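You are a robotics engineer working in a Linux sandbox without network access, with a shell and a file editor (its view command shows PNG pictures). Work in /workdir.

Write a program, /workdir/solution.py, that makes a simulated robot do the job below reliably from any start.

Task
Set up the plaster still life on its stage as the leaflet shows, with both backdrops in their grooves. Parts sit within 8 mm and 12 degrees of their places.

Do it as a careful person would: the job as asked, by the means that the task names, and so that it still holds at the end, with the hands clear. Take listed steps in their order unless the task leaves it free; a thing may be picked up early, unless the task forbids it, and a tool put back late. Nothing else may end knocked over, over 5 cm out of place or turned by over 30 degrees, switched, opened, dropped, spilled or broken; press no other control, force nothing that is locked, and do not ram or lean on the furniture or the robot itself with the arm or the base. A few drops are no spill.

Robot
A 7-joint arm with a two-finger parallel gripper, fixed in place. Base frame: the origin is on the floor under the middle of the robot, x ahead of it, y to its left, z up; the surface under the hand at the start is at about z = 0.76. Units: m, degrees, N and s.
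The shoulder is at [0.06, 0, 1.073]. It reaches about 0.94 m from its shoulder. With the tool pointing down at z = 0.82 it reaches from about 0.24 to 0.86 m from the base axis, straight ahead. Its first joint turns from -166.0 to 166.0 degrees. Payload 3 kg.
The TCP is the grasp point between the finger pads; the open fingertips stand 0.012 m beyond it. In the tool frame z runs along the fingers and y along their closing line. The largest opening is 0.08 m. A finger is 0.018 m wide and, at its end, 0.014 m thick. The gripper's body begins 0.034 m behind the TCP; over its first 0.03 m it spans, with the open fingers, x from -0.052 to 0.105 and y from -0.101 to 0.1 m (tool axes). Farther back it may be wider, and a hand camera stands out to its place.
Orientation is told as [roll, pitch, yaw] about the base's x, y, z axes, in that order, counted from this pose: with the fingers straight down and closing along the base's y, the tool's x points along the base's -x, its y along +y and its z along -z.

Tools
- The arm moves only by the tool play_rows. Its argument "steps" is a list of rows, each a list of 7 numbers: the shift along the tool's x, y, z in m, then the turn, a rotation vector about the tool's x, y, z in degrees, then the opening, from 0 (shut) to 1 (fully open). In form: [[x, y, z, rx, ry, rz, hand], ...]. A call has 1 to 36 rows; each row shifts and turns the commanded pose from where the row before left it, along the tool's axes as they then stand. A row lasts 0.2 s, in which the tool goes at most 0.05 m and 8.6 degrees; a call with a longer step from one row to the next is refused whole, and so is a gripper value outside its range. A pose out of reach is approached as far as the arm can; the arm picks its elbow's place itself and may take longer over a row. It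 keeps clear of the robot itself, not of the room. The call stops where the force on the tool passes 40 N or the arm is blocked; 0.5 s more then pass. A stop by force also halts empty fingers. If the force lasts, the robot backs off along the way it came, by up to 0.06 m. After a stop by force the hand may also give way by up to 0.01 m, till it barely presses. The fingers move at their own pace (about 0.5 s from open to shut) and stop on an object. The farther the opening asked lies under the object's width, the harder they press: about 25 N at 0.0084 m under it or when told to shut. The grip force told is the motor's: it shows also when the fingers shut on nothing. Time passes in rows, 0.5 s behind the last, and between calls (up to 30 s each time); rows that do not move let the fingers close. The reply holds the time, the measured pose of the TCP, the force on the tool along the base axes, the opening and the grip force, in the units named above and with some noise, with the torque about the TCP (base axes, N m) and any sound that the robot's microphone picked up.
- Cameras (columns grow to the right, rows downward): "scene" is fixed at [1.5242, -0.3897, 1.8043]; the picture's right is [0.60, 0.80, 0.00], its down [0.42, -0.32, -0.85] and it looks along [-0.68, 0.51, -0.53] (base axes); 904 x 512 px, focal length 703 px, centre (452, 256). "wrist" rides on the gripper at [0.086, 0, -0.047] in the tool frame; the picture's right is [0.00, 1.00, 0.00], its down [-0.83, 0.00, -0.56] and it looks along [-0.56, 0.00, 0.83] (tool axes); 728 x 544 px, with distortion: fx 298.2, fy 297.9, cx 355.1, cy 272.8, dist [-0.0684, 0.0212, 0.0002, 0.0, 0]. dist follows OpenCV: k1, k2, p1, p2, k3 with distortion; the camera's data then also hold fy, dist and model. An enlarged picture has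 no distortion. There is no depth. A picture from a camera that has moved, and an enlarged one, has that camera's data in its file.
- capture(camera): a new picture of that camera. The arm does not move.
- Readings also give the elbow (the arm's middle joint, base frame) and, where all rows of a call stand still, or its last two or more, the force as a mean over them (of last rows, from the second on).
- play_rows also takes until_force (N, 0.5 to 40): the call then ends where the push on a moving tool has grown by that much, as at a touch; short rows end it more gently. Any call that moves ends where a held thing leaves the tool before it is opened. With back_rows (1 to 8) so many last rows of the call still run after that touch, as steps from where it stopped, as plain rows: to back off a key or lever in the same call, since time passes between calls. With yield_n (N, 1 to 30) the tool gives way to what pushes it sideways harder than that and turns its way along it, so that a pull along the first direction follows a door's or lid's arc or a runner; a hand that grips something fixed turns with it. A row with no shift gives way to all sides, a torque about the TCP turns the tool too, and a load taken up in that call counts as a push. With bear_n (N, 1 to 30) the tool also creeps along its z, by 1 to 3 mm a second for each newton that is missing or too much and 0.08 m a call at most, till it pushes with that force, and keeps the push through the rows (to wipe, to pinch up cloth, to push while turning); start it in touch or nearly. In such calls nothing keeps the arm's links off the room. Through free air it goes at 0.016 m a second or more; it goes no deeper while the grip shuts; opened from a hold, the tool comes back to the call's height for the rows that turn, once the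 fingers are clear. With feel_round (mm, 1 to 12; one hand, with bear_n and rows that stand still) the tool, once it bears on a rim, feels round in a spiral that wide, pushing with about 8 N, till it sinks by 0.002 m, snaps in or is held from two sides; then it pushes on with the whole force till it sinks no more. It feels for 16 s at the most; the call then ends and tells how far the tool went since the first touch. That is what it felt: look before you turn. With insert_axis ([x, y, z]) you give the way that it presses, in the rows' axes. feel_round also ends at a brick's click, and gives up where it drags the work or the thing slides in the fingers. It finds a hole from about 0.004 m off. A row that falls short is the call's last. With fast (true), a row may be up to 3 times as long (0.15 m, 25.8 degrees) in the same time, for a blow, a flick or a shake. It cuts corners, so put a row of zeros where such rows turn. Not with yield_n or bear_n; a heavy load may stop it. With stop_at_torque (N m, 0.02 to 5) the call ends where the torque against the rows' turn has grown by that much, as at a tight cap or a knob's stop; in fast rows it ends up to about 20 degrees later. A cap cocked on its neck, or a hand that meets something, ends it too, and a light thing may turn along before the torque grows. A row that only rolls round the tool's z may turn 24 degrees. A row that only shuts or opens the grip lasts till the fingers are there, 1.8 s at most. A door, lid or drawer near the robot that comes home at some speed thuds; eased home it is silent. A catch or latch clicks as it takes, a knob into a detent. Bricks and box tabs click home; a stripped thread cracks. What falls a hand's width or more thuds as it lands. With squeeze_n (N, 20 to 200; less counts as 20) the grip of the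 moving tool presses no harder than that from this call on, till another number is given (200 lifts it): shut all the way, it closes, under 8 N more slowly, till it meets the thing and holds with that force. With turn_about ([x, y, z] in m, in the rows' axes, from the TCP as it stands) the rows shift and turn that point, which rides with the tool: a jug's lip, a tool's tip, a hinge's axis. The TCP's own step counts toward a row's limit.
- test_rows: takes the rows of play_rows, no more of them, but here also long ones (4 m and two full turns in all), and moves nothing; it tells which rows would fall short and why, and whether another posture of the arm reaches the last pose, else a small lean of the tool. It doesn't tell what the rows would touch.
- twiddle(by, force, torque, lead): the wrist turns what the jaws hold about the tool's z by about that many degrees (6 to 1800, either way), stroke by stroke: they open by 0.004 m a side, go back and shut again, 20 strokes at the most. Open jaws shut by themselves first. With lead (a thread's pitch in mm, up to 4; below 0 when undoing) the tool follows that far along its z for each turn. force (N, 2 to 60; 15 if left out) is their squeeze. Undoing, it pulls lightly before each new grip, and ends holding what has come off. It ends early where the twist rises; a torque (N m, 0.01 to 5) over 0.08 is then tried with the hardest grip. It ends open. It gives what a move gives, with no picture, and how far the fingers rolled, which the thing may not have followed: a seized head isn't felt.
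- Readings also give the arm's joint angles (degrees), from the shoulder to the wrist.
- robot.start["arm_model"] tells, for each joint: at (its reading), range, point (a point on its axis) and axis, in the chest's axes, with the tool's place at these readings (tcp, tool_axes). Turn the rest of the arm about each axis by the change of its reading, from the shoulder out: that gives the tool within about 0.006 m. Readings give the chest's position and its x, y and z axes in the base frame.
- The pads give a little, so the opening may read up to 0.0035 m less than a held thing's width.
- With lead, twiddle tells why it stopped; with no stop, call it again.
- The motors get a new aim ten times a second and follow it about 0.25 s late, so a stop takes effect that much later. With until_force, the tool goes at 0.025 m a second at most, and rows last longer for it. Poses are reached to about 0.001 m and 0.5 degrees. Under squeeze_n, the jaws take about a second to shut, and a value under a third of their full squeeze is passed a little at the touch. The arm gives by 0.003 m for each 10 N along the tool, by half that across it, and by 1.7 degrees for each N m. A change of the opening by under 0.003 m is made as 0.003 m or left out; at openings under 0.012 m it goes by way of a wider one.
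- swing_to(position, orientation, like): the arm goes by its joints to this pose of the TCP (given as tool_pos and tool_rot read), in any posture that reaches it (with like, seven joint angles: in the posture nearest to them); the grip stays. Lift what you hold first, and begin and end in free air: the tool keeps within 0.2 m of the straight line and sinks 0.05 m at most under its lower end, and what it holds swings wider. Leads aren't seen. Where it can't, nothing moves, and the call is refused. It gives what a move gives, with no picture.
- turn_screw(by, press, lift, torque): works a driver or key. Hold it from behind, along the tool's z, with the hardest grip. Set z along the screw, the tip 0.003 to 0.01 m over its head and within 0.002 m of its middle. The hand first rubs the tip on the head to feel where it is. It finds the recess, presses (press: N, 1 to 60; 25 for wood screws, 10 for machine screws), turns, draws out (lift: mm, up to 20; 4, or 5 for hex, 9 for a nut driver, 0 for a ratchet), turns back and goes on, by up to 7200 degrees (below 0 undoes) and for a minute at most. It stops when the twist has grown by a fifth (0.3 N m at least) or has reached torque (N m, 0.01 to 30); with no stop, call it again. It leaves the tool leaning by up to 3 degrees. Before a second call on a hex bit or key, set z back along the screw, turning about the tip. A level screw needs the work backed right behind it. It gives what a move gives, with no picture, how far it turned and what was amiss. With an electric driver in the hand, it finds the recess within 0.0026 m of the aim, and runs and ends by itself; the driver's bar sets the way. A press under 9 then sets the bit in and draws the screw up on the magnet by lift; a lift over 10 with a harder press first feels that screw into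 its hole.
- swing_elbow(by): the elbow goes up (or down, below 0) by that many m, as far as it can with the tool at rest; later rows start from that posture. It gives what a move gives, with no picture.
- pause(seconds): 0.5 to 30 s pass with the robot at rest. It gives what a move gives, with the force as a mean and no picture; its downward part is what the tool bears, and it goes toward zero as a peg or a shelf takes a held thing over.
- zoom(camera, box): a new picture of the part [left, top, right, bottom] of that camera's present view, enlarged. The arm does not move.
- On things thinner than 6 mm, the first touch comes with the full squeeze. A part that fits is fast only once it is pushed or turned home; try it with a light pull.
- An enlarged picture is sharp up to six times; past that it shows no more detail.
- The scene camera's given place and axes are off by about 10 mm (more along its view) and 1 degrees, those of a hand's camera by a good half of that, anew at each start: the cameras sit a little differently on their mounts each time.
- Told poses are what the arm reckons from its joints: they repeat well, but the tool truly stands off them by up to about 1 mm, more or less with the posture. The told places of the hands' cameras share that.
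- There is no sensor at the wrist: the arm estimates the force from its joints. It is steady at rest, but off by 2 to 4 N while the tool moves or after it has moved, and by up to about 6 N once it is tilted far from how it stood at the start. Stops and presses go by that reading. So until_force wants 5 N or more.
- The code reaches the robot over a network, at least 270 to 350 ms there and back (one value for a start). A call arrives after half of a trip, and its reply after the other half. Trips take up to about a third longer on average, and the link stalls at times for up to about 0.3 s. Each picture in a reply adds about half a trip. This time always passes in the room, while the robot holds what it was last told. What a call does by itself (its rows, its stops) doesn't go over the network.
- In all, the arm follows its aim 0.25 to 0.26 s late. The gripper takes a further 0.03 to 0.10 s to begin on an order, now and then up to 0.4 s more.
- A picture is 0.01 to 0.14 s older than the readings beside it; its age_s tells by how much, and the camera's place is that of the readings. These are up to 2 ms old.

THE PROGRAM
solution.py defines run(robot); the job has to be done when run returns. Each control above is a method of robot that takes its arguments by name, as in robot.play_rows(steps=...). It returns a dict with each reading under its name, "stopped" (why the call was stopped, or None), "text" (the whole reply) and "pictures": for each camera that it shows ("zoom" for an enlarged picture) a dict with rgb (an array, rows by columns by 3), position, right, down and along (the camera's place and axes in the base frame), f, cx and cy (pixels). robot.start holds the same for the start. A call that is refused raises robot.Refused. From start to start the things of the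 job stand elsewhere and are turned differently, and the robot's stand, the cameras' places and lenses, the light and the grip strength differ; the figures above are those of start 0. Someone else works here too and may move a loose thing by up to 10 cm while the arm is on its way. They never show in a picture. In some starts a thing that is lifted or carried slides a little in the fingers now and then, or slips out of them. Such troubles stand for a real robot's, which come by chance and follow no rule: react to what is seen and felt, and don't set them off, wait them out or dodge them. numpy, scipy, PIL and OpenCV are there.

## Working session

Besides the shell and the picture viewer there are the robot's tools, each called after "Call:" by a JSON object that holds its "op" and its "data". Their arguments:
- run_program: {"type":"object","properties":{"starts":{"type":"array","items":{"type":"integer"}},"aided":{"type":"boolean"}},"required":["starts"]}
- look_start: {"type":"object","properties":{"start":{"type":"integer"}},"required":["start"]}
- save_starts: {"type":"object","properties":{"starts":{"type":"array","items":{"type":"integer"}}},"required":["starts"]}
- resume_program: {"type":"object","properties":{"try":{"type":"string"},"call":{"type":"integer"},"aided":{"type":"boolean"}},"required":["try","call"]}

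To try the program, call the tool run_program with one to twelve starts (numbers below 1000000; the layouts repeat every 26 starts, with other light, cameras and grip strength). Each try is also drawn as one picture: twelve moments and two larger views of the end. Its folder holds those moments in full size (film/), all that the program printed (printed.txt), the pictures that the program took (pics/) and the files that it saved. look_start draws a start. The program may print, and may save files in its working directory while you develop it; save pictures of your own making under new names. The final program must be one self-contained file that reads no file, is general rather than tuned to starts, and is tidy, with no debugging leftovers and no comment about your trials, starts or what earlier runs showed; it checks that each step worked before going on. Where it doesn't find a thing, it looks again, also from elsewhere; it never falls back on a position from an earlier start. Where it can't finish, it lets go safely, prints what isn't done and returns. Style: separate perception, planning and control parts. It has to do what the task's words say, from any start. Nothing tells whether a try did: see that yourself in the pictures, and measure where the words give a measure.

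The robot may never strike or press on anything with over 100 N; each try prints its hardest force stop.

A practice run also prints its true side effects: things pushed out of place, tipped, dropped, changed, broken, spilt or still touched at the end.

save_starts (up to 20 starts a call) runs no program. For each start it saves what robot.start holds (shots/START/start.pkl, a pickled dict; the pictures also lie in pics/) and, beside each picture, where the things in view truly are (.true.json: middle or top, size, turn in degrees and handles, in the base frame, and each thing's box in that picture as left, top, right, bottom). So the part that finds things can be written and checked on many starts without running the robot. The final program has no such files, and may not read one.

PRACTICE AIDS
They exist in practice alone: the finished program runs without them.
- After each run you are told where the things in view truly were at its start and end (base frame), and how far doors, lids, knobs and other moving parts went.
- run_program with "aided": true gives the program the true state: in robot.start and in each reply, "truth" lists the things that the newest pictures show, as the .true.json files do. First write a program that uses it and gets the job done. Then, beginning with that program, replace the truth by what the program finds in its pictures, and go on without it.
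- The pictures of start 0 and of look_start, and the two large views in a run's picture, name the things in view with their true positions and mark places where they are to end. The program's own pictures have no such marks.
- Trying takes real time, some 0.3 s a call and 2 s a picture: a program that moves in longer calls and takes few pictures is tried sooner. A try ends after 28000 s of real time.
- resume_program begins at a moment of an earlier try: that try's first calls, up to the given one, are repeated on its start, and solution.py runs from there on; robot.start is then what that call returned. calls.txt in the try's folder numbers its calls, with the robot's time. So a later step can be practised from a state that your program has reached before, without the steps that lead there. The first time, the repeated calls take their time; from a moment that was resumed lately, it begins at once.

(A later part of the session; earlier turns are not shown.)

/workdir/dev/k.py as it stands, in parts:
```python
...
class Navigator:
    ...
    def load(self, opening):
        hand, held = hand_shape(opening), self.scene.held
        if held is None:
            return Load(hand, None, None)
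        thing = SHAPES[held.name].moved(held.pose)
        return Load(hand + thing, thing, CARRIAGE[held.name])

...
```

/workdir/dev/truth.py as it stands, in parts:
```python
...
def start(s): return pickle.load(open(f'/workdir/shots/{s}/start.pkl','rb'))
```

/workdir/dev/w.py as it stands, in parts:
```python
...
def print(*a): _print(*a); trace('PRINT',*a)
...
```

Call:
{"op": "run_program", "data": {"starts": [156,158,160,162,164,171], "aided": true}}

```text
start 156: the program ran to its end; ended at 568 s after 196 calls; force stops 0; side effects: none; picture: runs/054_start156/film.png
truly, at the start (base frame, m): still-life stage middle [0.625, 0.501, 0.769], turned -75.0 degrees; wide backdrop middle [0.122, 0.567, 0.834], turned 6.0 degrees; narrow backdrop middle [0.248, 0.542, 0.834], turned 6.0 degrees; plaster cube middle [0.175, 0.434, 0.8], turned -19.0 degrees; plaster tube middle [0.017, 0.511, 0.81], turned 66.0 degrees; plaster cone middle [-0.044, 0.396, 0.771], turned 87.0 degrees; plaster ball middle [0.267, 0.448, 0.798], turned 104.0 degrees; plaster prism middle [0.139, 0.511, 0.802], turned -5.0 degrees; cast board middle [0.175, 0.496, 0.768], turned 6.0 degrees; still-life leaflet middle [0.268, 0.74, 0.893], turned 0.0 degrees
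truly, at the end (base frame, m): still-life stage middle [0.538, 0.518, 0.769], turned -72.0 degrees; wide backdrop middle [0.124, 0.567, 0.834], turned -174.0 degrees; narrow backdrop middle [0.505, 0.617, 0.836], turned 18.0 degrees; plaster cube middle [0.175, 0.434, 0.8], turned -19.0 degrees; plaster tube middle [0.018, 0.511, 0.81], turned 66.0 degrees; plaster cone middle [-0.044, 0.396, 0.771], turned 87.0 degrees; plaster ball middle [0.267, 0.448, 0.798], turned 104.0 degrees; plaster prism middle [0.139, 0.511, 0.802], turned -5.0 degrees; still-life leaflet middle [0.268, 0.74, 0.893], turned 0.0 degrees; cast board middle [0.175, 0.496, 0.768], turned 6.0 degrees
truly, parts that move: eraser case lid turns from 0 (shut) to 120 (open) degrees: -0 at the start, -0 to -0 on the way, -0 at the end; plain ear cup turns from 0 (shut) to 95 (open) degrees: 0 at the start, 0 to 0 on the way, 0 at the end; sharpener crank turns from 0 (shut) to 360 (open) degrees: 0 at the start, 0 to 0 on the way, 0 at the end; keyed ear cup turns from 0 (shut) to 95 (open) degrees: 0 at the start, 0 to 0 on the way, 0 at the end; headphones power key slides from 0 (shut) to 1 (open) mm: -0 at the start, -0 to -0 on the way, -0 at the end
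Not done: wide backdrop, cube, tube, cone, ball, prism.

start 158: the program ran to its end; ended at 591 s after 197 calls; force stops 0; side effects: none; picture: runs/054_start158/film.png
truly, at the start (base frame, m): still-life stage middle [0.44, 0.637, 0.769], turned -89.0 degrees; wide backdrop middle [-0.057, 0.733, 0.834], turned -4.0 degrees; narrow backdrop middle [0.063, 0.688, 0.834], turned -4.0 degrees; plaster cube middle [-0.013, 0.533, 0.792], turned -103.0 degrees; plaster tube middle [0.128, 0.736, 0.81], turned 69.0 degrees; plaster cone middle [-0.049, 0.67, 0.816], turned 169.0 degrees; plaster ball middle [0.1, 0.599, 0.795], turned -4.0 degrees; plaster prism middle [-0.156, 0.67, 0.802], turned 96.0 degrees; cast board middle [-0.017, 0.654, 0.768], turned -4.0 degrees
truly, at the end (base frame, m): still-life stage middle [0.435, 0.631, 0.769], turned -89.0 degrees; wide backdrop middle [-0.054, 0.735, 0.834], turned -4.0 degrees; narrow backdrop middle [0.433, 0.743, 0.836], turned -179.0 degrees; plaster cube middle [-0.013, 0.531, 0.792], turned -102.0 degrees; plaster tube middle [0.13, 0.733, 0.81], turned 69.0 degrees; plaster cone middle [-0.048, 0.668, 0.816], turned 169.0 degrees; plaster ball middle [0.1, 0.595, 0.795], turned -4.0 degrees; plaster prism middle [-0.155, 0.669, 0.802], turned 95.0 degrees; cast board middle [-0.016, 0.652, 0.768], turned -4.0 degrees; sharpener crank middle [-0.237, 0.9, 0.811], turned to 0.0 degrees (shut 0.0, open 360.0); shavings tray middle [-0.149, 0.9, 0.783], turned 0.0 degrees; still-life leaflet middle [0.118, 0.89, 0.893], turned 0.0 degrees
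truly, parts that move: plain ear cup turns from 0 (shut) to 95 (open) degrees: 0 at the start, 0 to 0 on the way, 0 at the end; sharpener crank turns from 0 (shut) to 360 (open) degrees: 0 at the start, 0 to 0 on the way, 0 at the end; keyed ear cup turns from 0 (shut) to 95 (open) degrees: 0 at the start, 0 to 0 on the way, 0 at the end; eraser case lid turns from 0 (shut) to 120 (open) degrees: -0 at the start, -0 to -0 on the way, -0 at the end; headphones power key slides from 0 (shut) to 1 (open) mm: -0 at the start, -0 to -0 on the way, -0 at the end
Not done: wide backdrop, cube, tube, cone, ball, prism.

start 160: the program ran to its end; ended at 121 s after 20 calls; force stops 0; side effects: none; picture: runs/054_start160/film.png
truly, at the start (base frame, m): still-life stage middle [0.404, 0.604, 0.769], turned -173.0 degrees; wide backdrop middle [-0.026, 0.698, 0.834], turned 0.0 degrees; narrow backdrop middle [0.097, 0.66, 0.834], turned 0.0 degrees; plaster cube middle [-0.022, 0.538, 0.8], turned -4.0 degrees; plaster tube middle [0.212, 0.485, 0.78], turned 41.0 degrees; plaster cone middle [0.108, 0.491, 0.805], turned -177.0 degrees; plaster ball middle [0.25, 0.614, 0.782], turned 84.0 degrees; plaster prism middle [-0.198, 0.521, 0.781], turned -71.0 degrees
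truly, at the end (base frame, m): still-life stage middle [0.404, 0.604, 0.769], turned -173.0 degrees; wide backdrop middle [-0.026, 0.698, 0.834], turned 0.0 degrees; narrow backdrop middle [0.097, 0.66, 0.834], turned 0.0 degrees; plaster cube middle [-0.022, 0.538, 0.8], turned -4.0 degrees; plaster tube middle [0.212, 0.485, 0.78], turned 41.0 degrees; plaster cone middle [0.108, 0.491, 0.805], turned -177.0 degrees; plaster ball middle [0.25, 0.614, 0.782], turned 84.0 degrees; plaster prism middle [-0.198, 0.521, 0.781], turned -71.0 degrees
Gave up (ValueError): Expected `matrix` to have shape (3, 3) or (N, 3, 3), got (0,).
Not done: wide backdrop, narrow backdrop, cube, tube, cone, ball, prism.

start 162: the program ran to its end; ended at 487 s after 167 calls; force stops 0; side effects: none; picture: runs/054_start162/film.png
truly, at the start (base frame, m): still-life stage middle [0.636, 0.064, 0.769], turned -129.0 degrees; wide backdrop middle [0.446, 0.404, 0.834], turned -46.0 degrees; narrow backdrop middle [0.505, 0.29, 0.834], turned -46.0 degrees; plaster cube middle [0.4, 0.328, 0.8], turned -128.0 degrees; plaster tube middle [0.349, 0.412, 0.81], turned -46.0 degrees; plaster cone middle [0.287, 0.379, 0.816], turned 71.0 degrees; plaster ball middle [0.45, 0.256, 0.798], turned 123.0 degrees; plaster prism middle [0.334, 0.191, 0.781], turned 135.0 degrees
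truly, at the end (base frame, m): still-life stage middle [0.636, 0.064, 0.769], turned -130.0 degrees; wide backdrop middle [0.448, 0.402, 0.834], turned -46.0 degrees; narrow backdrop middle [0.703, 0.144, 0.836], turned -40.0 degrees; plaster cube middle [0.401, 0.327, 0.8], turned -129.0 degrees; plaster tube middle [0.35, 0.411, 0.81], turned -46.0 degrees; plaster cone middle [0.288, 0.379, 0.816], turned 71.0 degrees; plaster ball middle [0.451, 0.255, 0.798], turned 122.0 degrees; plaster prism middle [0.334, 0.191, 0.781], turned 135.0 degrees; still-life leaflet middle [0.642, 0.405, 0.893], turned -45.0 degrees; cast board middle [0.424, 0.318, 0.768], turned -46.0 degrees; shavings tray middle [0.46, 0.6, 0.783], turned -45.0 degrees; sharpener crank middle [0.398, 0.663, 0.811], turned to 0.0 degrees (shut 0.0, open 360.0); sponge middle [0.608, 0.679, 0.776]
truly, parts that move: sharpener crank turns from 0 (shut) to 360 (open) degrees: 0 at the start, 0 to 0 on the way, 0 at the end; plain ear cup turns from 0 (shut) to 95 (open) degrees: 0 at the start, 0 to 0 on the way, 0 at the end; keyed ear cup turns from 0 (shut) to 95 (open) degrees: 0 at the start, 0 to 0 on the way, 0 at the end; eraser case lid turns from 0 (shut) to 120 (open) degrees: -0 at the start, -0 to -0 on the way, -0 at the end
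Not done: wide backdrop, cube, tube, cone, ball, prism.

start 164: the program ran to its end; ended at 674 s after 241 calls; force stops 0; side effects: none; picture: runs/054_start164/film.png
truly, at the start (base frame, m): still-life stage middle [0.711, 0.096, 0.769], turned -51.0 degrees; wide backdrop middle [0.452, 0.48, 0.834], turned -45.0 degrees; narrow backdrop middle [0.512, 0.365, 0.834], turned -45.0 degrees; plaster cube middle [0.408, 0.332, 0.8], turned 116.0 degrees; plaster tube middle [0.385, 0.459, 0.81], turned 152.0 degrees; plaster cone middle [0.26, 0.386, 0.805], turned -167.0 degrees; plaster ball middle [0.489, 0.266, 0.798], turned 150.0 degrees; plaster prism middle [0.434, 0.168, 0.781], turned 136.0 degrees; cast board middle [0.43, 0.394, 0.768], turned -45.0 degrees; still-life leaflet middle [0.642, 0.475, 0.893], turned -45.0 degrees; shavings tray middle [0.46, 0.671, 0.783], turned -45.0 degrees; sharpener crank middle [0.398, 0.733, 0.811], turned to 0.0 degrees (shut 0.0, open 360.0)
truly, at the end (base frame, m): still-life stage middle [0.71, 0.096, 0.769], turned -50.0 degrees; wide backdrop middle [0.452, 0.474, 0.834], turned -46.0 degrees; narrow backdrop middle [0.639, 0.182, 0.836], turned -140.0 degrees; plaster cube middle [0.403, 0.328, 0.8], turned 115.0 degrees; plaster tube middle [0.383, 0.454, 0.81], turned 151.0 degrees; plaster cone middle [0.257, 0.384, 0.806], turned -166.0 degrees; plaster ball middle [0.484, 0.261, 0.798], turned 149.0 degrees; plaster prism middle [0.434, 0.168, 0.781], turned 136.0 degrees; still-life leaflet middle [0.642, 0.475, 0.893], turned -45.0 degrees; shavings tray middle [0.46, 0.671, 0.783], turned -45.0 degrees; sharpener crank middle [0.398, 0.733, 0.811], turned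 to 0.0 degrees (shut 0.0, open 360.0); cast board middle [0.426, 0.388, 0.768], turned -46.0 degrees; ruler middle [0.863, 0.651, 0.761], turned 43.0 degrees
truly, parts that move: sharpener crank turns from 0 (shut) to 360 (open) degrees: 0 at the start, 0 to 0 on the way, 0 at the end; eraser case lid turns from 0 (shut) to 120 (open) degrees: -0 at the start, -0 to -0 on the way, -0 at the end; plain ear cup turns from 0 (shut) to 95 (open) degrees: 0 at the start, 0 to 0 on the way, 0 at the end; keyed ear cup turns from 0 (shut) to 95 (open) degrees: 0 at the start, 0 to 0 on the way, 0 at the end; headphones power key slides from 0 (shut) to 1 (open) mm: -0 at the start, -0 to -0 on the way, -0 at the end
Not done: wide backdrop, cube, tube, cone, ball, prism.

start 171: the program ran to its end; ended at 479 s after 165 calls; force stops 0; side effects: none; picture: runs/054_start171/film.png
truly, at the start (base frame, m): still-life stage middle [0.644, 0.083, 0.769], turned 149.0 degrees; wide backdrop middle [0.393, 0.452, 0.834], turned -42.0 degrees; narrow backdrop middle [0.459, 0.342, 0.834], turned -42.0 degrees; plaster cube middle [0.332, 0.248, 0.794], turned -180.0 degrees; plaster tube middle [0.509, 0.204, 0.781], turned 48.0 degrees; plaster cone middle [0.345, 0.412, 0.816], turned 60.0 degrees; plaster ball middle [0.3, 0.343, 0.798], turned 117.0 degrees; plaster prism middle [0.205, 0.406, 0.802], turned -59.0 degrees; cast board middle [0.376, 0.365, 0.768], turned -42.0 degrees; still-life leaflet middle [0.606, 0.44, 0.893], turned -45.0 degrees
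truly, at the end (base frame, m): still-life stage middle [0.644, 0.081, 0.769], turned 149.0 degrees; wide backdrop middle [0.395, 0.452, 0.834], turned 138.0 degrees; narrow backdrop middle [0.739, 0.024, 0.836], turned -121.0 degrees; plaster cube middle [0.332, 0.248, 0.794], turned -180.0 degrees; plaster tube middle [0.509, 0.204, 0.781], turned 48.0 degrees; plaster cone middle [0.345, 0.412, 0.816], turned 60.0 degrees; plaster ball middle [0.299, 0.343, 0.798], turned 117.0 degrees; plaster prism middle [0.204, 0.406, 0.802], turned -59.0 degrees; cast board middle [0.375, 0.365, 0.768], turned -42.0 degrees; still-life leaflet middle [0.606, 0.44, 0.893], turned -45.0 degrees; shavings tray middle [0.425, 0.635, 0.783], turned -45.0 degrees; sharpener crank middle [0.363, 0.698, 0.811], turned to 0.0 degrees (shut 0.0, open 360.0)
truly, parts that move: eraser case lid turns from 0 (shut) to 120 (open) degrees: -0 at the start, -0 to -0 on the way, -0 at the end; sharpener crank turns from 0 (shut) to 360 (open) degrees: 0 at the start, 0 to 0 on the way, 0 at the end; plain ear cup turns from 0 (shut) to 95 (open) degrees: 0 at the start, 0 to 0 on the way, 0 at the end; keyed ear cup turns from 0 (shut) to 95 (open) degrees: 0 at the start, 0 to 0 on the way, 0 at the end
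Not done: wide backdrop, cube, tube, cone, ball, prism.
```

```bash
cd /workdir/dev; for d in ../runs/054_*; do echo "== $d"; python - $d/trace.txt <<'E'
import sys,re
o=''
for l in open(sys.argv[1]):
    f=l.split()[2:]
    if not f: continue
    if f[0]=='INJECT': o+='\n inj %s/%s:'%(f[1],f[2])
    elif f[0]=='beside': o+=' b%.0f'%float(f[1])
    elif f[0]=='dip': o+=' d%.0f'%float(f[2])
    elif f[0]=='regrip': o+=' RG'
    elif f[0]=='down': o+=' down%.0f'%eval(f[1])[2]
    elif f[0]=='placed': o+=' placed'+re.sub(r'\d\.?\d*e-\d+','0',f[-1])
    elif f[0] in('PRINT','STOP','CAP'): o+=' '+' '.join(f)[:50]
print(o.strip('\n'))
E
done
```

```text
== ../runs/054_start156
 inj 10/8: b24 b26 RG b12 d-6 down-0 placed(0,0)
 inj 10/-8: b22 b34 RG b14 d-0 d-0 d-1 b13 b13 RG b13 d-0 d-5 down-1 placed(0,0)
 inj 7/6: b16 d0 d-0 d-0 b16 b22 RG b12 d-6 down0 placed(0,0) PRINT Not done: wide backdrop, cube, tube, cone, b
== ../runs/054_start158
 inj 0/13: b16 d-7 down3 placed(0.00741,3.44)
 inj 0/0: b12 d-7 down0 placed(0,0)
 inj 0/-13: b15 d-6 down3 placed(0.0194,5.29)
 inj 0/0: b12 d-6 down0 placed(0,0)
 inj 5/4: b14 d0 d-1 d-6 down3 placed(0,0) PRINT Not done: wide backdrop, cube, tube, cone, b
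== ../runs/054_start160
 PRINT Gave up (ValueError): Expected `matrix` to h PRINT Not done: wide backdrop, narrow backdrop, cu
== ../runs/054_start162
 inj 0/13: b15 d-6 down3 placed(0,0)
 inj 0/-13: b15 d-6 down3 placed(0.0146,5.29)
 inj 0/0: b13 d-6 down0 placed(0,0)
 inj 5/4: b15 d-0 d-0 d-1 b14 b17 RG b12 d-6 down0 placed(0,0) PRINT Not done: wide backdrop, cube, tube, cone, b
== ../runs/054_start164
 inj 7/-6: b16 d0 d0 d-0 b16 b21 RG b12 d-6 down0 placed(0,0)
 inj 3/9: b15 d-6 down10 placed(0.0123,5.29)
 inj 0/0: b10 d-5 down2 placed(0,0)
 inj 3/-9: b17 d0 d0 d-6 down2 placed(0.00865,3.44)
 inj 0/0: b12 d-6 down0 placed(0,0)
 inj 0/0: b12 d0 d-6 down0 placed(0,0) PRINT Not done: wide backdrop, cube, tube, cone, b
== ../runs/054_start171
 inj 0/-13: b9 d-1 d-0 d-1 b9 b12 RG b12 d-0 d-0 d-5 down1 placed(0,0)
 inj 5/4: b15 d-0 d-1 d-1 b14 b25 RG b13 d-0 d-6 down4 placed(0,0)
 inj 5/-4: b15 d-6 down3 placed(0,0) PRINT Not done: wide backdrop, cube, tube, cone, b
```

```bash
cd /workdir/dev; cat ../runs/054_start160/trace.txt | cut -c1-150; cat ../runs/054_start160/calls.txt | tr '\n' ';' ; ls ../runs/054_start160/pics | grep png | tr '\n' ' '; cat ../src/30_finding.py | sed -n 1,155p
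```

```text
   4    6s overview stage 0.554
   4    6s overview 0.0874 0.254
   6   19s overview stage 0.554
   6   19s overview 0.105 0.253
   8   36s overview stage 0.556
   8   36s overview 0.0988 0.253
  10   57s overview stage 0.555
  10   57s overview 0.0939 0.252
  12   83s overview stage 0.555
  12   83s overview 0.287 0.222
  14  107s calibration 0 1 [0.,0.,0.]
  20  120s PRINT Gave up (ValueError): Expected `matrix` to have shape (3, 3) or (N, 3, 3), got (0,).
  20  120s PRINT Not done: wide backdrop, narrow backdrop, cube, tube, cone, ball, prism.
  20  120s real 273 cpu 115
1 2.8 s play_rows;2 3.1 s capture;3 5.8 s play_rows;4 6.1 s capture;5 19.3 s play_rows;6 19.6 s capture;7 35.5 s play_rows;8 35.8 s capture;9 57.0 s play_rows;10 57.3 s capture;11 82.8 s play_rows;12 83.1 s capture;13 107.3 s play_rows;14 107.6 s zoom;15 116.7 s play_rows;16 117.0 s capture;17 118.6 s play_rows;18 118.9 s capture;19 120.5 s play_rows;20 120.9 s capture;000_scene.png 000_wrist.png 002_wrist.png 005_wrist.png 008_wrist.png 011_wrist.png 014_wrist.png 017_wrist.png 020_zoom.png 023_wrist.png 025_wrist.png 027_wrist.png 

# ======================================================================================
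# Perception: finding the things
# ======================================================================================

COARSE = (0.02, 0.015, 0.01, 0.007, 0.004, 0.003, 0.002, 0.002)
FINE = (0.005, 0.003, 0.002, 0.0015)


def stage_outline():
    outline = Outline("slate", 0.005).add_solid(STAGE.corners())
    for backdrop in BACKDROPS.values():
        slot = rectangle(backdrop.half[0] + GROOVE_END_PLAY, GROOVE_HALF_WIDTH, -backdrop.on_stage[2, 3])
        outline.add_patch(apply(backdrop.on_stage, slot), UP, dark=True)
    for out in (LINE_HALF_WIDTH, -LINE_HALF_WIDTH):
        for name, corners in (("cube", rectangle(0.0259 + out, 0.0259 + out)), ("tube", ring(0.023 + out, 0, 36)),
                              ("prism", ring(0.0261 + out / np.cos(np.pi / 6), 0, 6))):
            outline.add_patch(apply(MARKS[name], corners), UP, dark=out < 0)
    return outline


def part_outline(name, material):
    if name == "ball":
        return BallOutline(material, BALL_RADIUS)
    outline = Outline(material, 0.006 if name in ("cube", "prism") else 0.009).add_solid(VERTICES[name])
    for z in (1, -1) if name == "tube" else ():
        outline.add_patch(ring(BORE_RADIUS, z * HALF_HEIGHT[name], 20), z * UP, dark=True)
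    return outline


OUTLINES = {
    "stage": [stage_outline()],
    "board": [Outline("wood", 0.01).add_solid(BOARD.corners())],
    "leaflet": [Outline("paper", 0.01).add_solid(LEAFLET_SHEET.corners())],
    **{name: [Outline(backdrop.material, 0.006).add_solid(CORNERS * backdrop.half, creases=False)]
       for name, backdrop in BACKDROPS.items()},
    **{name: [part_outline(name, "plaster")] for name in PARTS},
}
SHADED_OUTLINES = {name: [part_outline(name, "shaded plaster")] for name in PARTS}


def backdrop_in(base, name):
    """A backdrop's pose in the frame of the stage or of the cast board."""
    return BACKDROPS[name].on_stage if base == "stage" else BACKDROPS[name].on_board


def gauge_colours(camera, view):
    """First guess of the colour cast and the gain, from the light things in a wide picture."""
    _, warmth, light = view.colour_terms()
    bright = (light > np.percentile(light, 60)) & (warmth < 0.7) & (view.clear > 0)
    camera.neutral = float(np.median(warmth[bright])) - 0.06
    camera.level = 0.5 * float(np.percentile(light, 90))


def gauge_colours_on_stage(camera, stage, views):
    """The colour cast and the gain, from the stage's own colour."""
    points = apply(stage, grid(np.linspace(-0.09, 0.1, 12), np.linspace(-0.07, 0.06, 9), [0]))
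    warmth, light = zip(*([np.median(v.sample(term, points)[v.sees(points)]) for term in v.colour_terms()[1:]]
                          for v in views if v.sees(points).any()))
    camera.neutral, camera.level = float(np.median(warmth)) + 0.15, float(np.median(light))


def search_level(views, probes, height, count):
    """The likeliest poses of a thing that stands level, anywhere within the arm's reach.

    A probe is a material and the points of the thing's frame where it should show."""
    cell, size, border = 0.01, 220, 45
    xy = (grid(np.arange(size), np.arange(size)) - size / 2) * cell
    maps = {}
    for material, points in probes:
        for z in np.unique(points[:, 2].round(3)):
            plane = np.column_stack([xy, np.full(len(xy), height + z)])
            seen = np.array([v.sees(plane) for v in views])
            likeness = np.array([v.likeness(material, plane) for v in views])
            mean = (likeness * seen).sum(0) / np.maximum(seen.sum(0), 1)
            maps[material, z] = np.pad(mean.reshape(size, size).astype(np.float32), border)
    yaws = np.arange(0, 360, 6.0)
    scores = np.ones((len(yaws), size, size), np.float32)
    for score, yaw in zip(scores, yaws):
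        for material, points in probes:
            cells = np.round(points @ turn(UP, yaw).T / cell).astype(int) + border
            score *= 0.1 + sum(maps[material, z][i:i + size, j:j + size]
                               for (i, j, _), z in zip(cells, points[:, 2].round(3))) / len(points)
    peaks = np.flatnonzero(scores == ndimage.maximum_filter(scores, 7, mode="wrap"))
    turns, cells = np.divmod(peaks[np.argsort(-scores.ravel()[peaks])[:count]], size * size)
    return pose(turn(UP, yaws[turns]), np.column_stack([xy[cells], np.full(len(cells), height)]))


def slab_probes(material, half_x, half_y):
    inside = grid(np.linspace(-1, 1, 7) * (half_x - 0.012), np.linspace(-1, 1, 5) * (half_y - 0.012), [0])
    around = grid(np.linspace(-1, 1, 9), np.linspace(-1, 1, 7), [0])
    around = around[np.abs(around).max(1) == 1] * [half_x + 0.015, half_y + 0.015, 0]
    return [(material, inside), ("cloth", around)]


def jolts(shift, yaws=(0,)):
    """Small level moves, to start a fit from."""
    moves = grid([0, -shift, shift], [0, -shift, shift], [0], yaws)
    return pose(turn(UP, moves[:, 3]), moves[:, :3])


def find_base(base, standing, views, screens=None, near=None):
    """The stage or the cast board, with the named backdrops in it: anywhere, and also round where it is expected."""
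    outlines = OUTLINES[base]
    probes = slab_probes(outlines[0].material, *BASES[base].halves[0, :2])
    for name in standing:
        half, material, T = BACKDROPS[name].half, BACKDROPS[name].material, backdrop_in(base, name)
        probes.append((material, apply(T, grid(np.linspace(-0.7, 0.7, 5), [0], [-0.4, 0.1, 0.6]) * half)))
        outlines = outlines + [Outline(material, 0.01).add_solid(apply(T, CORNERS * half), creases=False)]
    guesses = search_level(views, probes, TABLE + 2 * BASES[base].halves[0, 2], 8)
    guesses = [guesses, guesses @ pose(turn(UP, 180)), guesses[:3, None] @ jolts(0.015, [-5, 5])]
    if near is not None:
        guesses.append(near @ jolts(0.025))
    guesses = np.concatenate([np.reshape(T, (-1, 4, 4)) for T in guesses])
    if near is not None:
        guesses = guesses[pose_gap(guesses, near)[1] < 100]
    return best_fit(outlines, guesses, views, COARSE, ON_LEVEL, screens)


def follow_base(base, T, views, screens):
    """Fits the stage or the cast board near this pose. A fit farther off has to be clearly better, and good."""
    near, near_support = best_fit(OUTLINES[base], T, views, FINE + (0.001,), ON_LEVEL, screens)
    guesses = T @ np.concatenate([jolts(0.007), jolts(0.025)[1:]])
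    far, far_support = best_fit(OUTLINES[base], guesses, views, COARSE[2:] + (0.001,), ON_LEVEL, screens)
    if far_support < 1.25 * near_support:
        return near, near_support
    return far, far_support * (far_support > 0.5) * (pose_gap(T, far)[0] < 0.015)


def find_leaflet(views):
    """The leaflet, which stands facing the robot's side of the table."""
    lean = turn(EX, -LEAFLET_LEAN)
    sheet = grid(np.linspace(-0.19, 0.19, 9), [0], [0.03, 0.09, 0.15, 0.21, 0.27]) @ lean.T
    around = np.vstack([grid(np.linspace(-0.2, 0.2, 9), [0], [-0.02, 0.325]),
                        grid([-0.235, 0.235], [0], [0.03, 0.09, 0.15, 0.21, 0.27])]) @ lean.T
    guesses = search_level(views, [("print", sheet), ("cloth", around)], TABLE, 30)
    facing = np.sum(guesses[:, :2, 1] * guesses[:, :2, 3], 1) > 0
    guesses = guesses[facing][:12] if facing.any() else guesses
    return best_fit(OUTLINES["leaflet"], guesses, views, (0.04, 0.03) + COARSE, ON_LEVEL)


def fill(material, points, views, screens):
    """The share of the points in the open that show the material."""
    return np.concatenate([v.likeness(material, points)[v.sees(points, screens)] for v in views] + [[0.0]]).mean()


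def face_points(name):
    return grid(np.linspace(-0.85, 0.85, 6), [0], np.linspace(-0.75, 0.85, 5)) * BACKDROPS[name].half


def backdrop_fill(name, T, views, screens):
    return ramp(fill(BACKDROPS[name].material, apply(T, face_points(name)), views, screens), 0.45, 0.75)
```

```bash
cd /workdir/dev; python - <<'E'
import cv2,glob,numpy as np
d='/workdir/runs/054_start160/pics/'
ims=[]
for f in '000_scene 002_wrist 005_wrist 008_wrist 011_wrist 014_wrist 017_wrist 020_zoom 023_wrist'.split():
    i=cv2.resize(cv2.imread(d+f+'.png'),(520,390)); cv2.putText(i,f[:3],(8,24),0,.7,(0,0,255),2); ims.append(i)
cv2.imwrite('s.png',np.vstack([np.hstack(ims[k:k+3]) for k in range(0,len(ims),3)]))
E
cat ../src/20_vision.py | sed -n 1,135p
```

```text
# ======================================================================================
# Perception: pictures, and fitting the edges of a known shape to them
# ======================================================================================

def ramp(x, zero, one):
    return np.clip((x - zero) / (one - zero), 0, 1)


def told_pose(picture):
    axes = np.stack([picture["right"], picture["down"], picture["along"]], 1)
    return pose(Rotation.from_matrix(axes).as_matrix(), picture["position"])


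class Camera:
    """What is learnt about the hand camera.

    Its told poses are the tool's pose times the mount, plus a shift in base axes; truly it sits off
    the mount by the error. Neutral is the warmth of white, level the brightness of the stage."""

    def __init__(self, picture, tool):
        told = told_pose(picture)
        self.mount = pose(tool[:3, :3].T @ told[:3, :3], CAMERA_PLACE)
        self.shift = told[:3, 3] - apply(tool, CAMERA_PLACE)
        self.error = np.eye(4)
        self.neutral, self.level = 0.1, 70.0
        self.f, self.centre = picture["f"], np.array([picture["cx"], picture["cy"]])
        self.size = np.array(picture["rgb"].shape[1::-1])

    def learn_mount(self, views):
        """Tells the mount from the shift, given views with the tool turned in different ways."""
        A = np.vstack([np.hstack([v.tool[:3, :3], np.eye(3)]) for v in views] + [0.3 * np.eye(3, 6)])
        b = np.concatenate([v.told[:3, 3] - v.tool[:3, 3] for v in views] + [0.3 * CAMERA_PLACE])
        place, self.shift = np.split(np.linalg.lstsq(A, b, rcond=None)[0], 2)
        spin = Rotation.from_matrix([v.tool[:3, :3].T @ v.told[:3, :3] for v in views]).mean()
        self.mount = pose(spin.as_matrix(), place)


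class View:
    """One picture of the hand camera, freed of distortion, with the hand masked out."""

    def __init__(self, picture, camera, tool, opening):
        self.camera, self.tool = camera, tool
        self.f, self.centre = picture["f"], np.array([picture["cx"], picture["cy"]])
        self.told = told_pose(picture)
        rgb = picture["rgb"]
        if np.any(picture.get("dist", 0)):
            ideal = np.array([[self.f, 0, self.centre[0]], [0, self.f, self.centre[1]], [0, 0, 1]])
            real = ideal.copy()
            real[1, 1] = picture.get("fy", self.f)
            rgb = cv2.undistort(rgb, real, np.asarray(picture["dist"], float), None, ideal)
        self.rgb = rgb
        self.clear = self._outside_hand(opening)
        self._layers = {}

    @property
    def pose(self):
        return shifted(self.told, -self.camera.shift) @ self.camera.error

    @property
    def eye(self):
        return self.pose[:3, 3]

    def project(self, points):
        T = self.pose
        local = (points - T[:3, 3]) @ T[:3, :3]
        return self.centre + self.f * local[..., :2] / np.maximum(local[..., 2:], 1e-3)

    def _outside_hand(self, opening):
        mask = np.ones(self.rgb.shape[:2], np.uint8)
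        blocks = hand_blocks(opening)
        for k in range(BLOCKS_IN_VIEW):
            corners = apply(self.tool @ blocks.poses[k], CORNERS * (blocks.halves[k] + 0.002))
            pixels = np.clip(self.project(corners), -20000, 20000).astype(np.int32)
            cv2.fillConvexPoly(mask, cv2.convexHull(pixels), 0)
        return mask

    def colour_terms(self):
        """Smoothed picture, its warmth (log of red over blue) and its brightness."""
        smooth = cv2.GaussianBlur(self.rgb.astype(np.float32), (0, 0), 0.7)
        return smooth, np.log((smooth[..., 0] + 6) / (smooth[..., 2] + 6)), smooth.mean(2)

    def layer(self, material):
        """Red, green, blue and how much each pixel looks like the material."""
        key = (material, self.camera.neutral)
        if key not in self._layers:
            smooth, warmth, light = self.colour_terms()
            likeness = MATERIALS[material](warmth - self.camera.neutral, light / self.camera.level)
            if len(self._layers) > 3:
                self._layers.pop(next(iter(self._layers)))
            self._layers[key] = np.dstack([smooth, likeness]).astype(np.float32)
        return self._layers[key]

    def patches(self, material):
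        """Numbers, from 1 up, the patches that have the material's colour and no edge across them; the rest is 0."""
        layer = self.layer(material)
        light = cv2.GaussianBlur(np.log(layer[..., :3].mean(2) + 10), (0, 0), 1.0)
        plain = (cv2.morphologyEx(light, cv2.MORPH_GRADIENT, np.ones((3, 3))) < 0.06) & (layer[..., 3] > 0.5)
        return cv2.connectedComponents(plain * self.clear, connectivity=4)[1].astype(np.float32)

    def sample(self, image, points, blend=cv2.INTER_LINEAR):
        """The image's values where the points appear; zero outside of it."""
        pixels = self.project(points).reshape(-1, 2).astype(np.float32)
        padded = np.zeros((len(pixels) // 1024 + 1, 1024, 2), np.float32)
        padded.reshape(-1, 2)[:len(pixels)] = pixels
        values = cv2.remap(image, padded, None, blend)
        return values.reshape((-1,) + image.shape[2:])[:len(pixels)].reshape(points.shape[:-1] + image.shape[2:])

    def sees(self, points, screens=None):
        """Which points lie in the picture, behind neither the hand nor any of the screens."""
        seen = self.sample(self.clear, points) > 0
        if screens is not None:
            seen &= ~screens.crossed(self.eye, points)
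        return seen

    def likeness(self, material, points):
        return self.sample(self.layer(material), points)[..., 3]


def printed(warm, light):
    """Colourless and full of fine detail."""
    plain = ramp(np.abs(warm), 0.35, 0.2)
    detail = np.abs(light - cv2.GaussianBlur(light, (0, 0), 2.5)) * cv2.erode(plain, np.ones((5, 5)))
    return plain * ramp(cv2.GaussianBlur(detail, (0, 0), 6), 0.03, 0.08)


def plaster(warm, light):
    """Light and colourless; in the shade it is dimmer and a little warmer."""
    bright = ramp(light * np.exp(3.5 * np.clip(warm, -0.15, 0.12)), 0.85, 1.1)
    return bright * ramp(warm, 0.31, 0.2) * ramp(warm, -0.3, -0.2)


def shaded_plaster(warm, light):
    """Between the backdrops, plaster may be as dim as they are."""
```

View /workdir/dev/s.png

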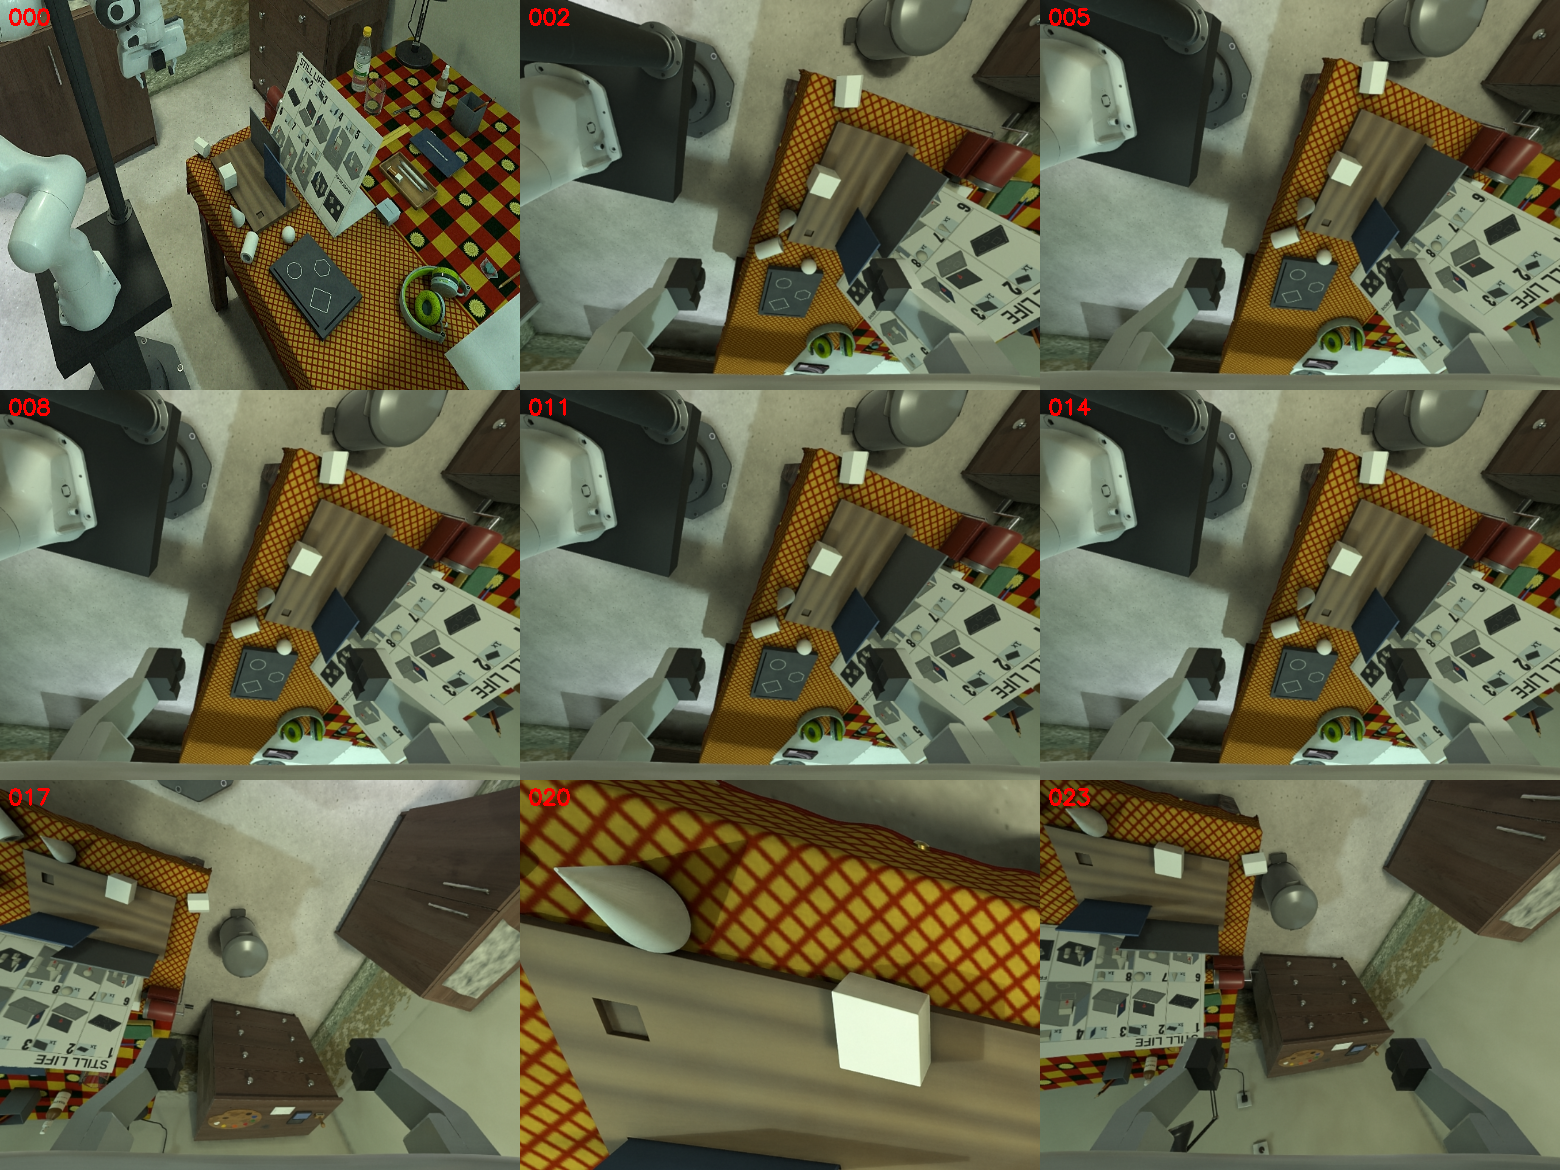

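```bash
cd /workdir/dev; cat ../runs/054_start160/joints.txt; head -8 ../runs/046_start134/joints.txt; for d in ../runs/046_* ../runs/048_* ../runs/054_*; do echo "$(basename $d) $(head -1 $d/joints.txt)"; done | cut -c10-80 | column -c 200
```

```text
1 [20, -72, 56, 127, 59, 105, 48] [-0.1058, 0.4023, 1.1448]
3 [-4, -97, 45, 126, 72, 132, 28] [-0.0706, 0.3937, 1.1565]
5 [-4, -97, 45, 126, 72, 132, 28] [-0.0704, 0.3937, 1.1566]
7 [-4, -97, 45, 126, 72, 132, 28] [-0.0704, 0.3937, 1.1566]
9 [-4, -97, 45, 126, 72, 132, 28] [-0.0704, 0.3937, 1.1566]
11 [-9, -66, 51, 78, 80, 138, -28] [-0.2288, 0.4549, 1.3073]
13 [-4, -79, 43, 105, 85, 131, -34] [-0.1722, 0.4467, 1.2806]
15 [-16, -86, 36, 106, 94, 143, -37] [-0.1437, 0.4499, 1.284]
17 [-16, -86, 36, 106, 94, 143, -37] [-0.1424, 0.4502, 1.2841]
19 [-16, -86, 36, 106, 94, 143, -37] [-0.1425, 0.4502, 1.2841]
1 [86, 6, -5, 69, 0, 111, -2] [0.1461, 0.5213, 1.3435]
3 [58, 5, -25, 72, -1, 124, -6] [0.4539, 0.2608, 1.3278]
5 [72, -14, -10, 136, -7, 51, 2] [0.2979, 0.4267, 1.077]
7 [61, 0, -20, 141, 95, 38, 66] [0.4162, 0.3926, 0.9765]
9 [71, 1, 3, 135, -46, 42, -44] [0.258, 0.4902, 0.9809]
10 [72, 0, 7, 139, -89, 38, -71] [0.2141, 0.5165, 0.9821]
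12 [54, 8, 6, 130, -12, 16, -161] [0.3539, 0.5377, 0.9971]
14 [54, 8, 4, 127, 5, 22, -112] [0.3819, 0.5228, 0.9968]bash: column: command not found
```

Call:
{"op": "save_starts", "data": {"starts": [160]}}

```text
shots/160: start.pkl, pics/000_scene.true.json, pics/000_wrist.true.json
```

```bash
cd /workdir/dev; python - <<'E'
import pickle,glob,numpy as np
rows=[]
for f in glob.glob('/workdir/shots/*/start.pkl'):
    s=pickle.load(open(f,'rb')); rows.append((int(f.split('/')[-2]),np.round(s['joint angles']).astype(int).tolist(),np.round(s['tool_pos'],2).tolist(),np.round(s['tool_rot']).astype(int).tolist()))
for r in sorted(rows):
    if abs(r[1][2])>15 or r[0]>100 or r[0]%26==4 or r[0]<3: print(r)
print(len(rows)); print(s['arm_model']['range'])
E
for d in ../runs/046_* ../runs/048_* ../runs/054_* ../runs/037_* ../runs/036_*; do echo -n "$(basename $d | cut -c10-) $(head -1 $d/joints.txt | sed 's/^1 //; s/\].*//; s/,//g');  "; done
```

```text
(0, [75, -33, 8, 146, 4, 68, 80], [0.1, 0.37, 1.1], [0, 0, 0])
(1, [41, -16, 2, 131, 0, 65, 42], [0.4, 0.32, 1.1], [0, 0, 0])
(2, [49, -23, 45, 135, 18, 63, 84], [-0.0, 0.45, 1.08], [0, 0, 0])
(3, [94, -9, 20, 124, 3, 65, 112], [-0.15, 0.46, 1.1], [0, 0, 0])
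(4, [78, -1, 0, 122, 0, 60, 79], [0.16, 0.53, 1.06], [0, 0, 0])
(5, [53, -16, 43, 140, 13, 53, 86], [0.01, 0.45, 1.02], [0, 0, 0])
(14, [67, -24, 23, 152, 12, 51, 81], [0.06, 0.39, 1.0], [0, 0, 0])
(22, [56, -19, 46, 142, 17, 53, 90], [-0.04, 0.44, 1.01], [0, 0, 0])
(23, [82, -20, -22, 133, -8, 66, 65], [0.29, 0.39, 1.11], [0, 0, 0])
(24, [93, -2, 18, 124, 1, 57, 110], [-0.13, 0.49, 1.05], [0, 0, 0])
(160, [50, -43, 56, 132, 35, 78, 89], [-0.15, 0.38, 1.11], [0, 0, 0])
27
[[-164.0, 164.0], [-99.0, 99.0], [-164.0, 164.0], [6.0, 174.0], [-164.0, 164.0], [-33.0, 179.0], [-209.0, 119.0]]
130 [61 6 23 69 -3 111 0;  131 [72 5 10 70 -1 111 -1;  132 [83 6 -2 69 0 111 -2;  133 [69 6 13 69 -2 111 0;  134 [86 6 -5 69 0 111 -2;  135 [60 6 23 69 -3 111 0;  136 [55 6 29 69 -4 111 1;  137 [85 6 -4 69 0 112 -2;  138 [64 6 19 69 -3 112 0;  139 [54 6 30 69 -4 111 1;  140 [72 6 10 69 -2 111 -1;  141 [38 8 50 69 -7 112 3;  142 [72 6 10 69 -2 111 -1;  143 [75 6 7 69 -1 111 -1;  144 [58 6 25 69 -3 111 0;  145 [51 7 34 69 -4 112 1;  146 [68 6 15 70 -2 111 -1;  147 [83 6 -2 70 0 111 -2;  148 [61 6 22 69 -3 111 0;  149 [60 6 24 69 -3 111 0;  150 [74 6 7 69 -2 111 -1;  151 [74 6 7 69 -1 111 -1;  152 [77 5 4 70 -1 111 -1;  153 [63 6 20 69 -3 112 0;  156 [69 6 13 70 -2 111 -1;  158 [64 6 19 69 -2 112 0;  160 [20 -72 56 127 59 105 48;  162 [38 8 48 70 -6 111 2;  164 [66 6 16 70 -2 111 0;  171 [56 6 28 69 -4 112 1;  105 [78 6 3 69 -1 111 -2;  109 [45 7 40 70 -5 111 2;  118 [56 7 28 69 -4 112 1;  119 [64 6 19 70 -2 111 0;  120 [55 6 29 69 -4 112 1;  121 [68 6 14 69 -2 112 -1;  122 [70 6 12 69 -2 111 0;  123 [59 6 25 69 -3 111 0;  124 [66 6 17 69 -2 112 0;  125 [51 7 34 69 -4 112 1;  126 [42 8 44 69 -6 112 2;  127 [40 8 47 69 -6 112 2;  78 [61 6 22 69 -3 111 0;  80 [80 6 1 69 -1 111 -1;  81 [80 6 1 69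 -1 111 -1;  82 [56 6 27 69 -3 111 0;  84 [45 7 40 69 -5 111 2;  85 [54 6 30 69 -4 111 1;  86 [43 7 43 70 -5 111 2;  87 [40 7 46 70 -6 111 2;  88 [58 6 25 69 -3 112 0;  89 [24 13 69 68 -12 113 7;  90 [48 7 37 69 -5 112 1;  93 [63 6 20 69 -2 111 0;  
```

```bash
cd /workdir; cat > solution.py <<'E'
def run(robot):
    s=robot.start
    print(s['text'].replace('\n',' | ')[150:], '##', s['stopped'], [k for k in s])
    for by in (0.5,0.3):
        try:
            r=robot.swing_elbow(by=by); print(r['text'].replace('\n',' | '),'##',r['stopped'])
        except robot.Refused as e: print('refused',e)
E
```

```text
(no output)
```

Call:
{"op": "resume_program", "data": {"try": "054_start160", "call": 3, "aided": true}}

```text
start 160: the program ran to its end; ended at 7 s after 2 calls; force stops 0; side effects: none; picture: runs/056_start160/film.png
truly, at the start (base frame, m): still-life stage middle [0.404, 0.604, 0.769], turned -173.0 degrees; wide backdrop middle [-0.026, 0.698, 0.834], turned 0.0 degrees; narrow backdrop middle [0.097, 0.66, 0.834], turned 0.0 degrees; plaster cube middle [-0.022, 0.538, 0.8], turned -4.0 degrees; plaster tube middle [0.212, 0.485, 0.78], turned 41.0 degrees; plaster cone middle [0.108, 0.491, 0.805], turned -177.0 degrees; plaster ball middle [0.25, 0.614, 0.782], turned 84.0 degrees; plaster prism middle [-0.198, 0.521, 0.781], turned -71.0 degrees
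truly, at the end (base frame, m): still-life stage middle [0.404, 0.604, 0.769], turned -173.0 degrees; wide backdrop middle [-0.026, 0.698, 0.834], turned 0.0 degrees; narrow backdrop middle [0.097, 0.66, 0.834], turned 0.0 degrees; plaster cube middle [-0.022, 0.538, 0.8], turned -4.0 degrees; plaster tube middle [0.212, 0.485, 0.78], turned 41.0 degrees; plaster cone middle [0.108, 0.491, 0.805], turned -177.0 degrees; plaster ball middle [0.25, 0.614, 0.782], turned 84.0 degrees; plaster prism middle [-0.198, 0.521, 0.781], turned -71.0 degrees
ap: 0.0802 | grip_force: 0.0 | joint angles: [-3.5, -96.8, 44.7, 126.4, 71.7, 131.7, 28.5] | elbow: [-0.2571, 0.0771, 1.0941] | out of reach, approached as far as the arm can: row 3 (row 3: the arm would meet the robot's body; short by 0.011 m and 1.0 degrees) | joints allow a turn about the tool's z of: [90.0, 0.0] | chest position: [0.0, 0.0002, 1.0731] | chest axes: [[1.0, 0.0, 0.0], [0.0, 1.0, 0.0], [0.0, 0.0, 1.0]] ## None ['stopped', 'text', 'time_s', 'tool_pos', 'tool_rot', 'ft_force', 'ft_torque', 'finger_gap', 'grip_force', 'joint angles', 'elbow', 'out of reach, approached as far as the arm can', "joints allow a turn about the tool's z of", 'chest position', 'chest axes', 'truth', 'pictures', 'arm_model']
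refused 0.5 is not a number from -0.4 to 0.4
time_s: 7.2 | tool_pos: [-0.0703, 0.3936, 1.1568] | tool_rot: [3.6, 4.1, 19.8] | ft_force: [1.2, 1.7, -0.5] | ft_torque: [-0.16, 0.27, 0.14] | finger_gap: 0.0802 | grip_force: 0.1 | joint angles: [-3.5, -96.7, 44.7, 126.5, 71.7, 131.6, 28.4] | elbow: [-0.2571, 0.0771, 1.0941] | out of reach, approached as far as the arm can: row 1 | chest position: [0.0, 0.0002, 1.0731] | chest axes: [[1.0, 0.0, 0.0], [0.0, 1.0, 0.0], [0.0, 0.0, 1.0]] ## None
```

Call:
{"op": "run_program", "data": {"starts": [160], "aided": true}}

```text
start 160: the program ran to its end; ended at 2 s after 2 calls; force stops 0; side effects: none; picture: runs/057_start160/film.png
truly, at the start (base frame, m): still-life stage middle [0.404, 0.604, 0.769], turned -173.0 degrees; wide backdrop middle [-0.026, 0.698, 0.834], turned 0.0 degrees; narrow backdrop middle [0.097, 0.66, 0.834], turned 0.0 degrees; plaster cube middle [-0.022, 0.538, 0.8], turned -4.0 degrees; plaster tube middle [0.212, 0.485, 0.78], turned 41.0 degrees; plaster cone middle [0.108, 0.491, 0.805], turned -177.0 degrees; plaster ball middle [0.25, 0.614, 0.782], turned 84.0 degrees; plaster prism middle [-0.198, 0.521, 0.781], turned -71.0 degrees
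truly, at the end (base frame, m): still-life stage middle [0.404, 0.604, 0.769], turned -173.0 degrees; wide backdrop middle [-0.026, 0.698, 0.834], turned 0.0 degrees; narrow backdrop middle [0.097, 0.66, 0.834], turned 0.0 degrees; plaster cube middle [-0.022, 0.538, 0.8], turned -4.0 degrees; plaster tube middle [0.212, 0.485, 0.78], turned 41.0 degrees; plaster cone middle [0.108, 0.491, 0.805], turned -177.0 degrees; plaster ball middle [0.25, 0.614, 0.782], turned 84.0 degrees; plaster prism middle [-0.198, 0.521, 0.781], turned -71.0 degrees
0.0802 | grip_force: 0.0 | joint angles: [50.1, -42.9, 56.1, 132.5, 35.4, 77.5, 88.9] | elbow: [-0.1088, -0.0948, 1.336] | chest position: [0.0, 0.0002, 1.0731] | chest axes: [[1.0, 0.0, 0.0], [0.0, 1.0, 0.0], [0.0, 0.0, 1.0]] ## None ['stopped', 'text', 'time_s', 'tool_pos', 'tool_rot', 'ft_force', 'ft_torque', 'finger_gap', 'grip_force', 'joint angles', 'elbow', 'chest position', 'chest axes', 'truth', 'pictures', 'arm_model']
refused 0.5 is not a number from -0.4 to 0.4
time_s: 1.4 | tool_pos: [-0.1475, 0.3833, 1.1118] | tool_rot: [0.1, 0.0, -0.1] | ft_force: [0.0, 0.0, 0.0] | ft_torque: [0.0, -0.01, 0.01] | finger_gap: 0.0802 | grip_force: 0.1 | joint angles: [50.1, -42.9, 56.1, 132.5, 35.4, 77.5, 88.9] | elbow: [-0.1088, -0.0948, 1.336] | out of reach, approached as far as the arm can: row 1 | chest position: [0.0, 0.0002, 1.0731] | chest axes: [[1.0, 0.0, 0.0], [0.0, 1.0, 0.0], [0.0, 0.0, 1.0]] ## None
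```

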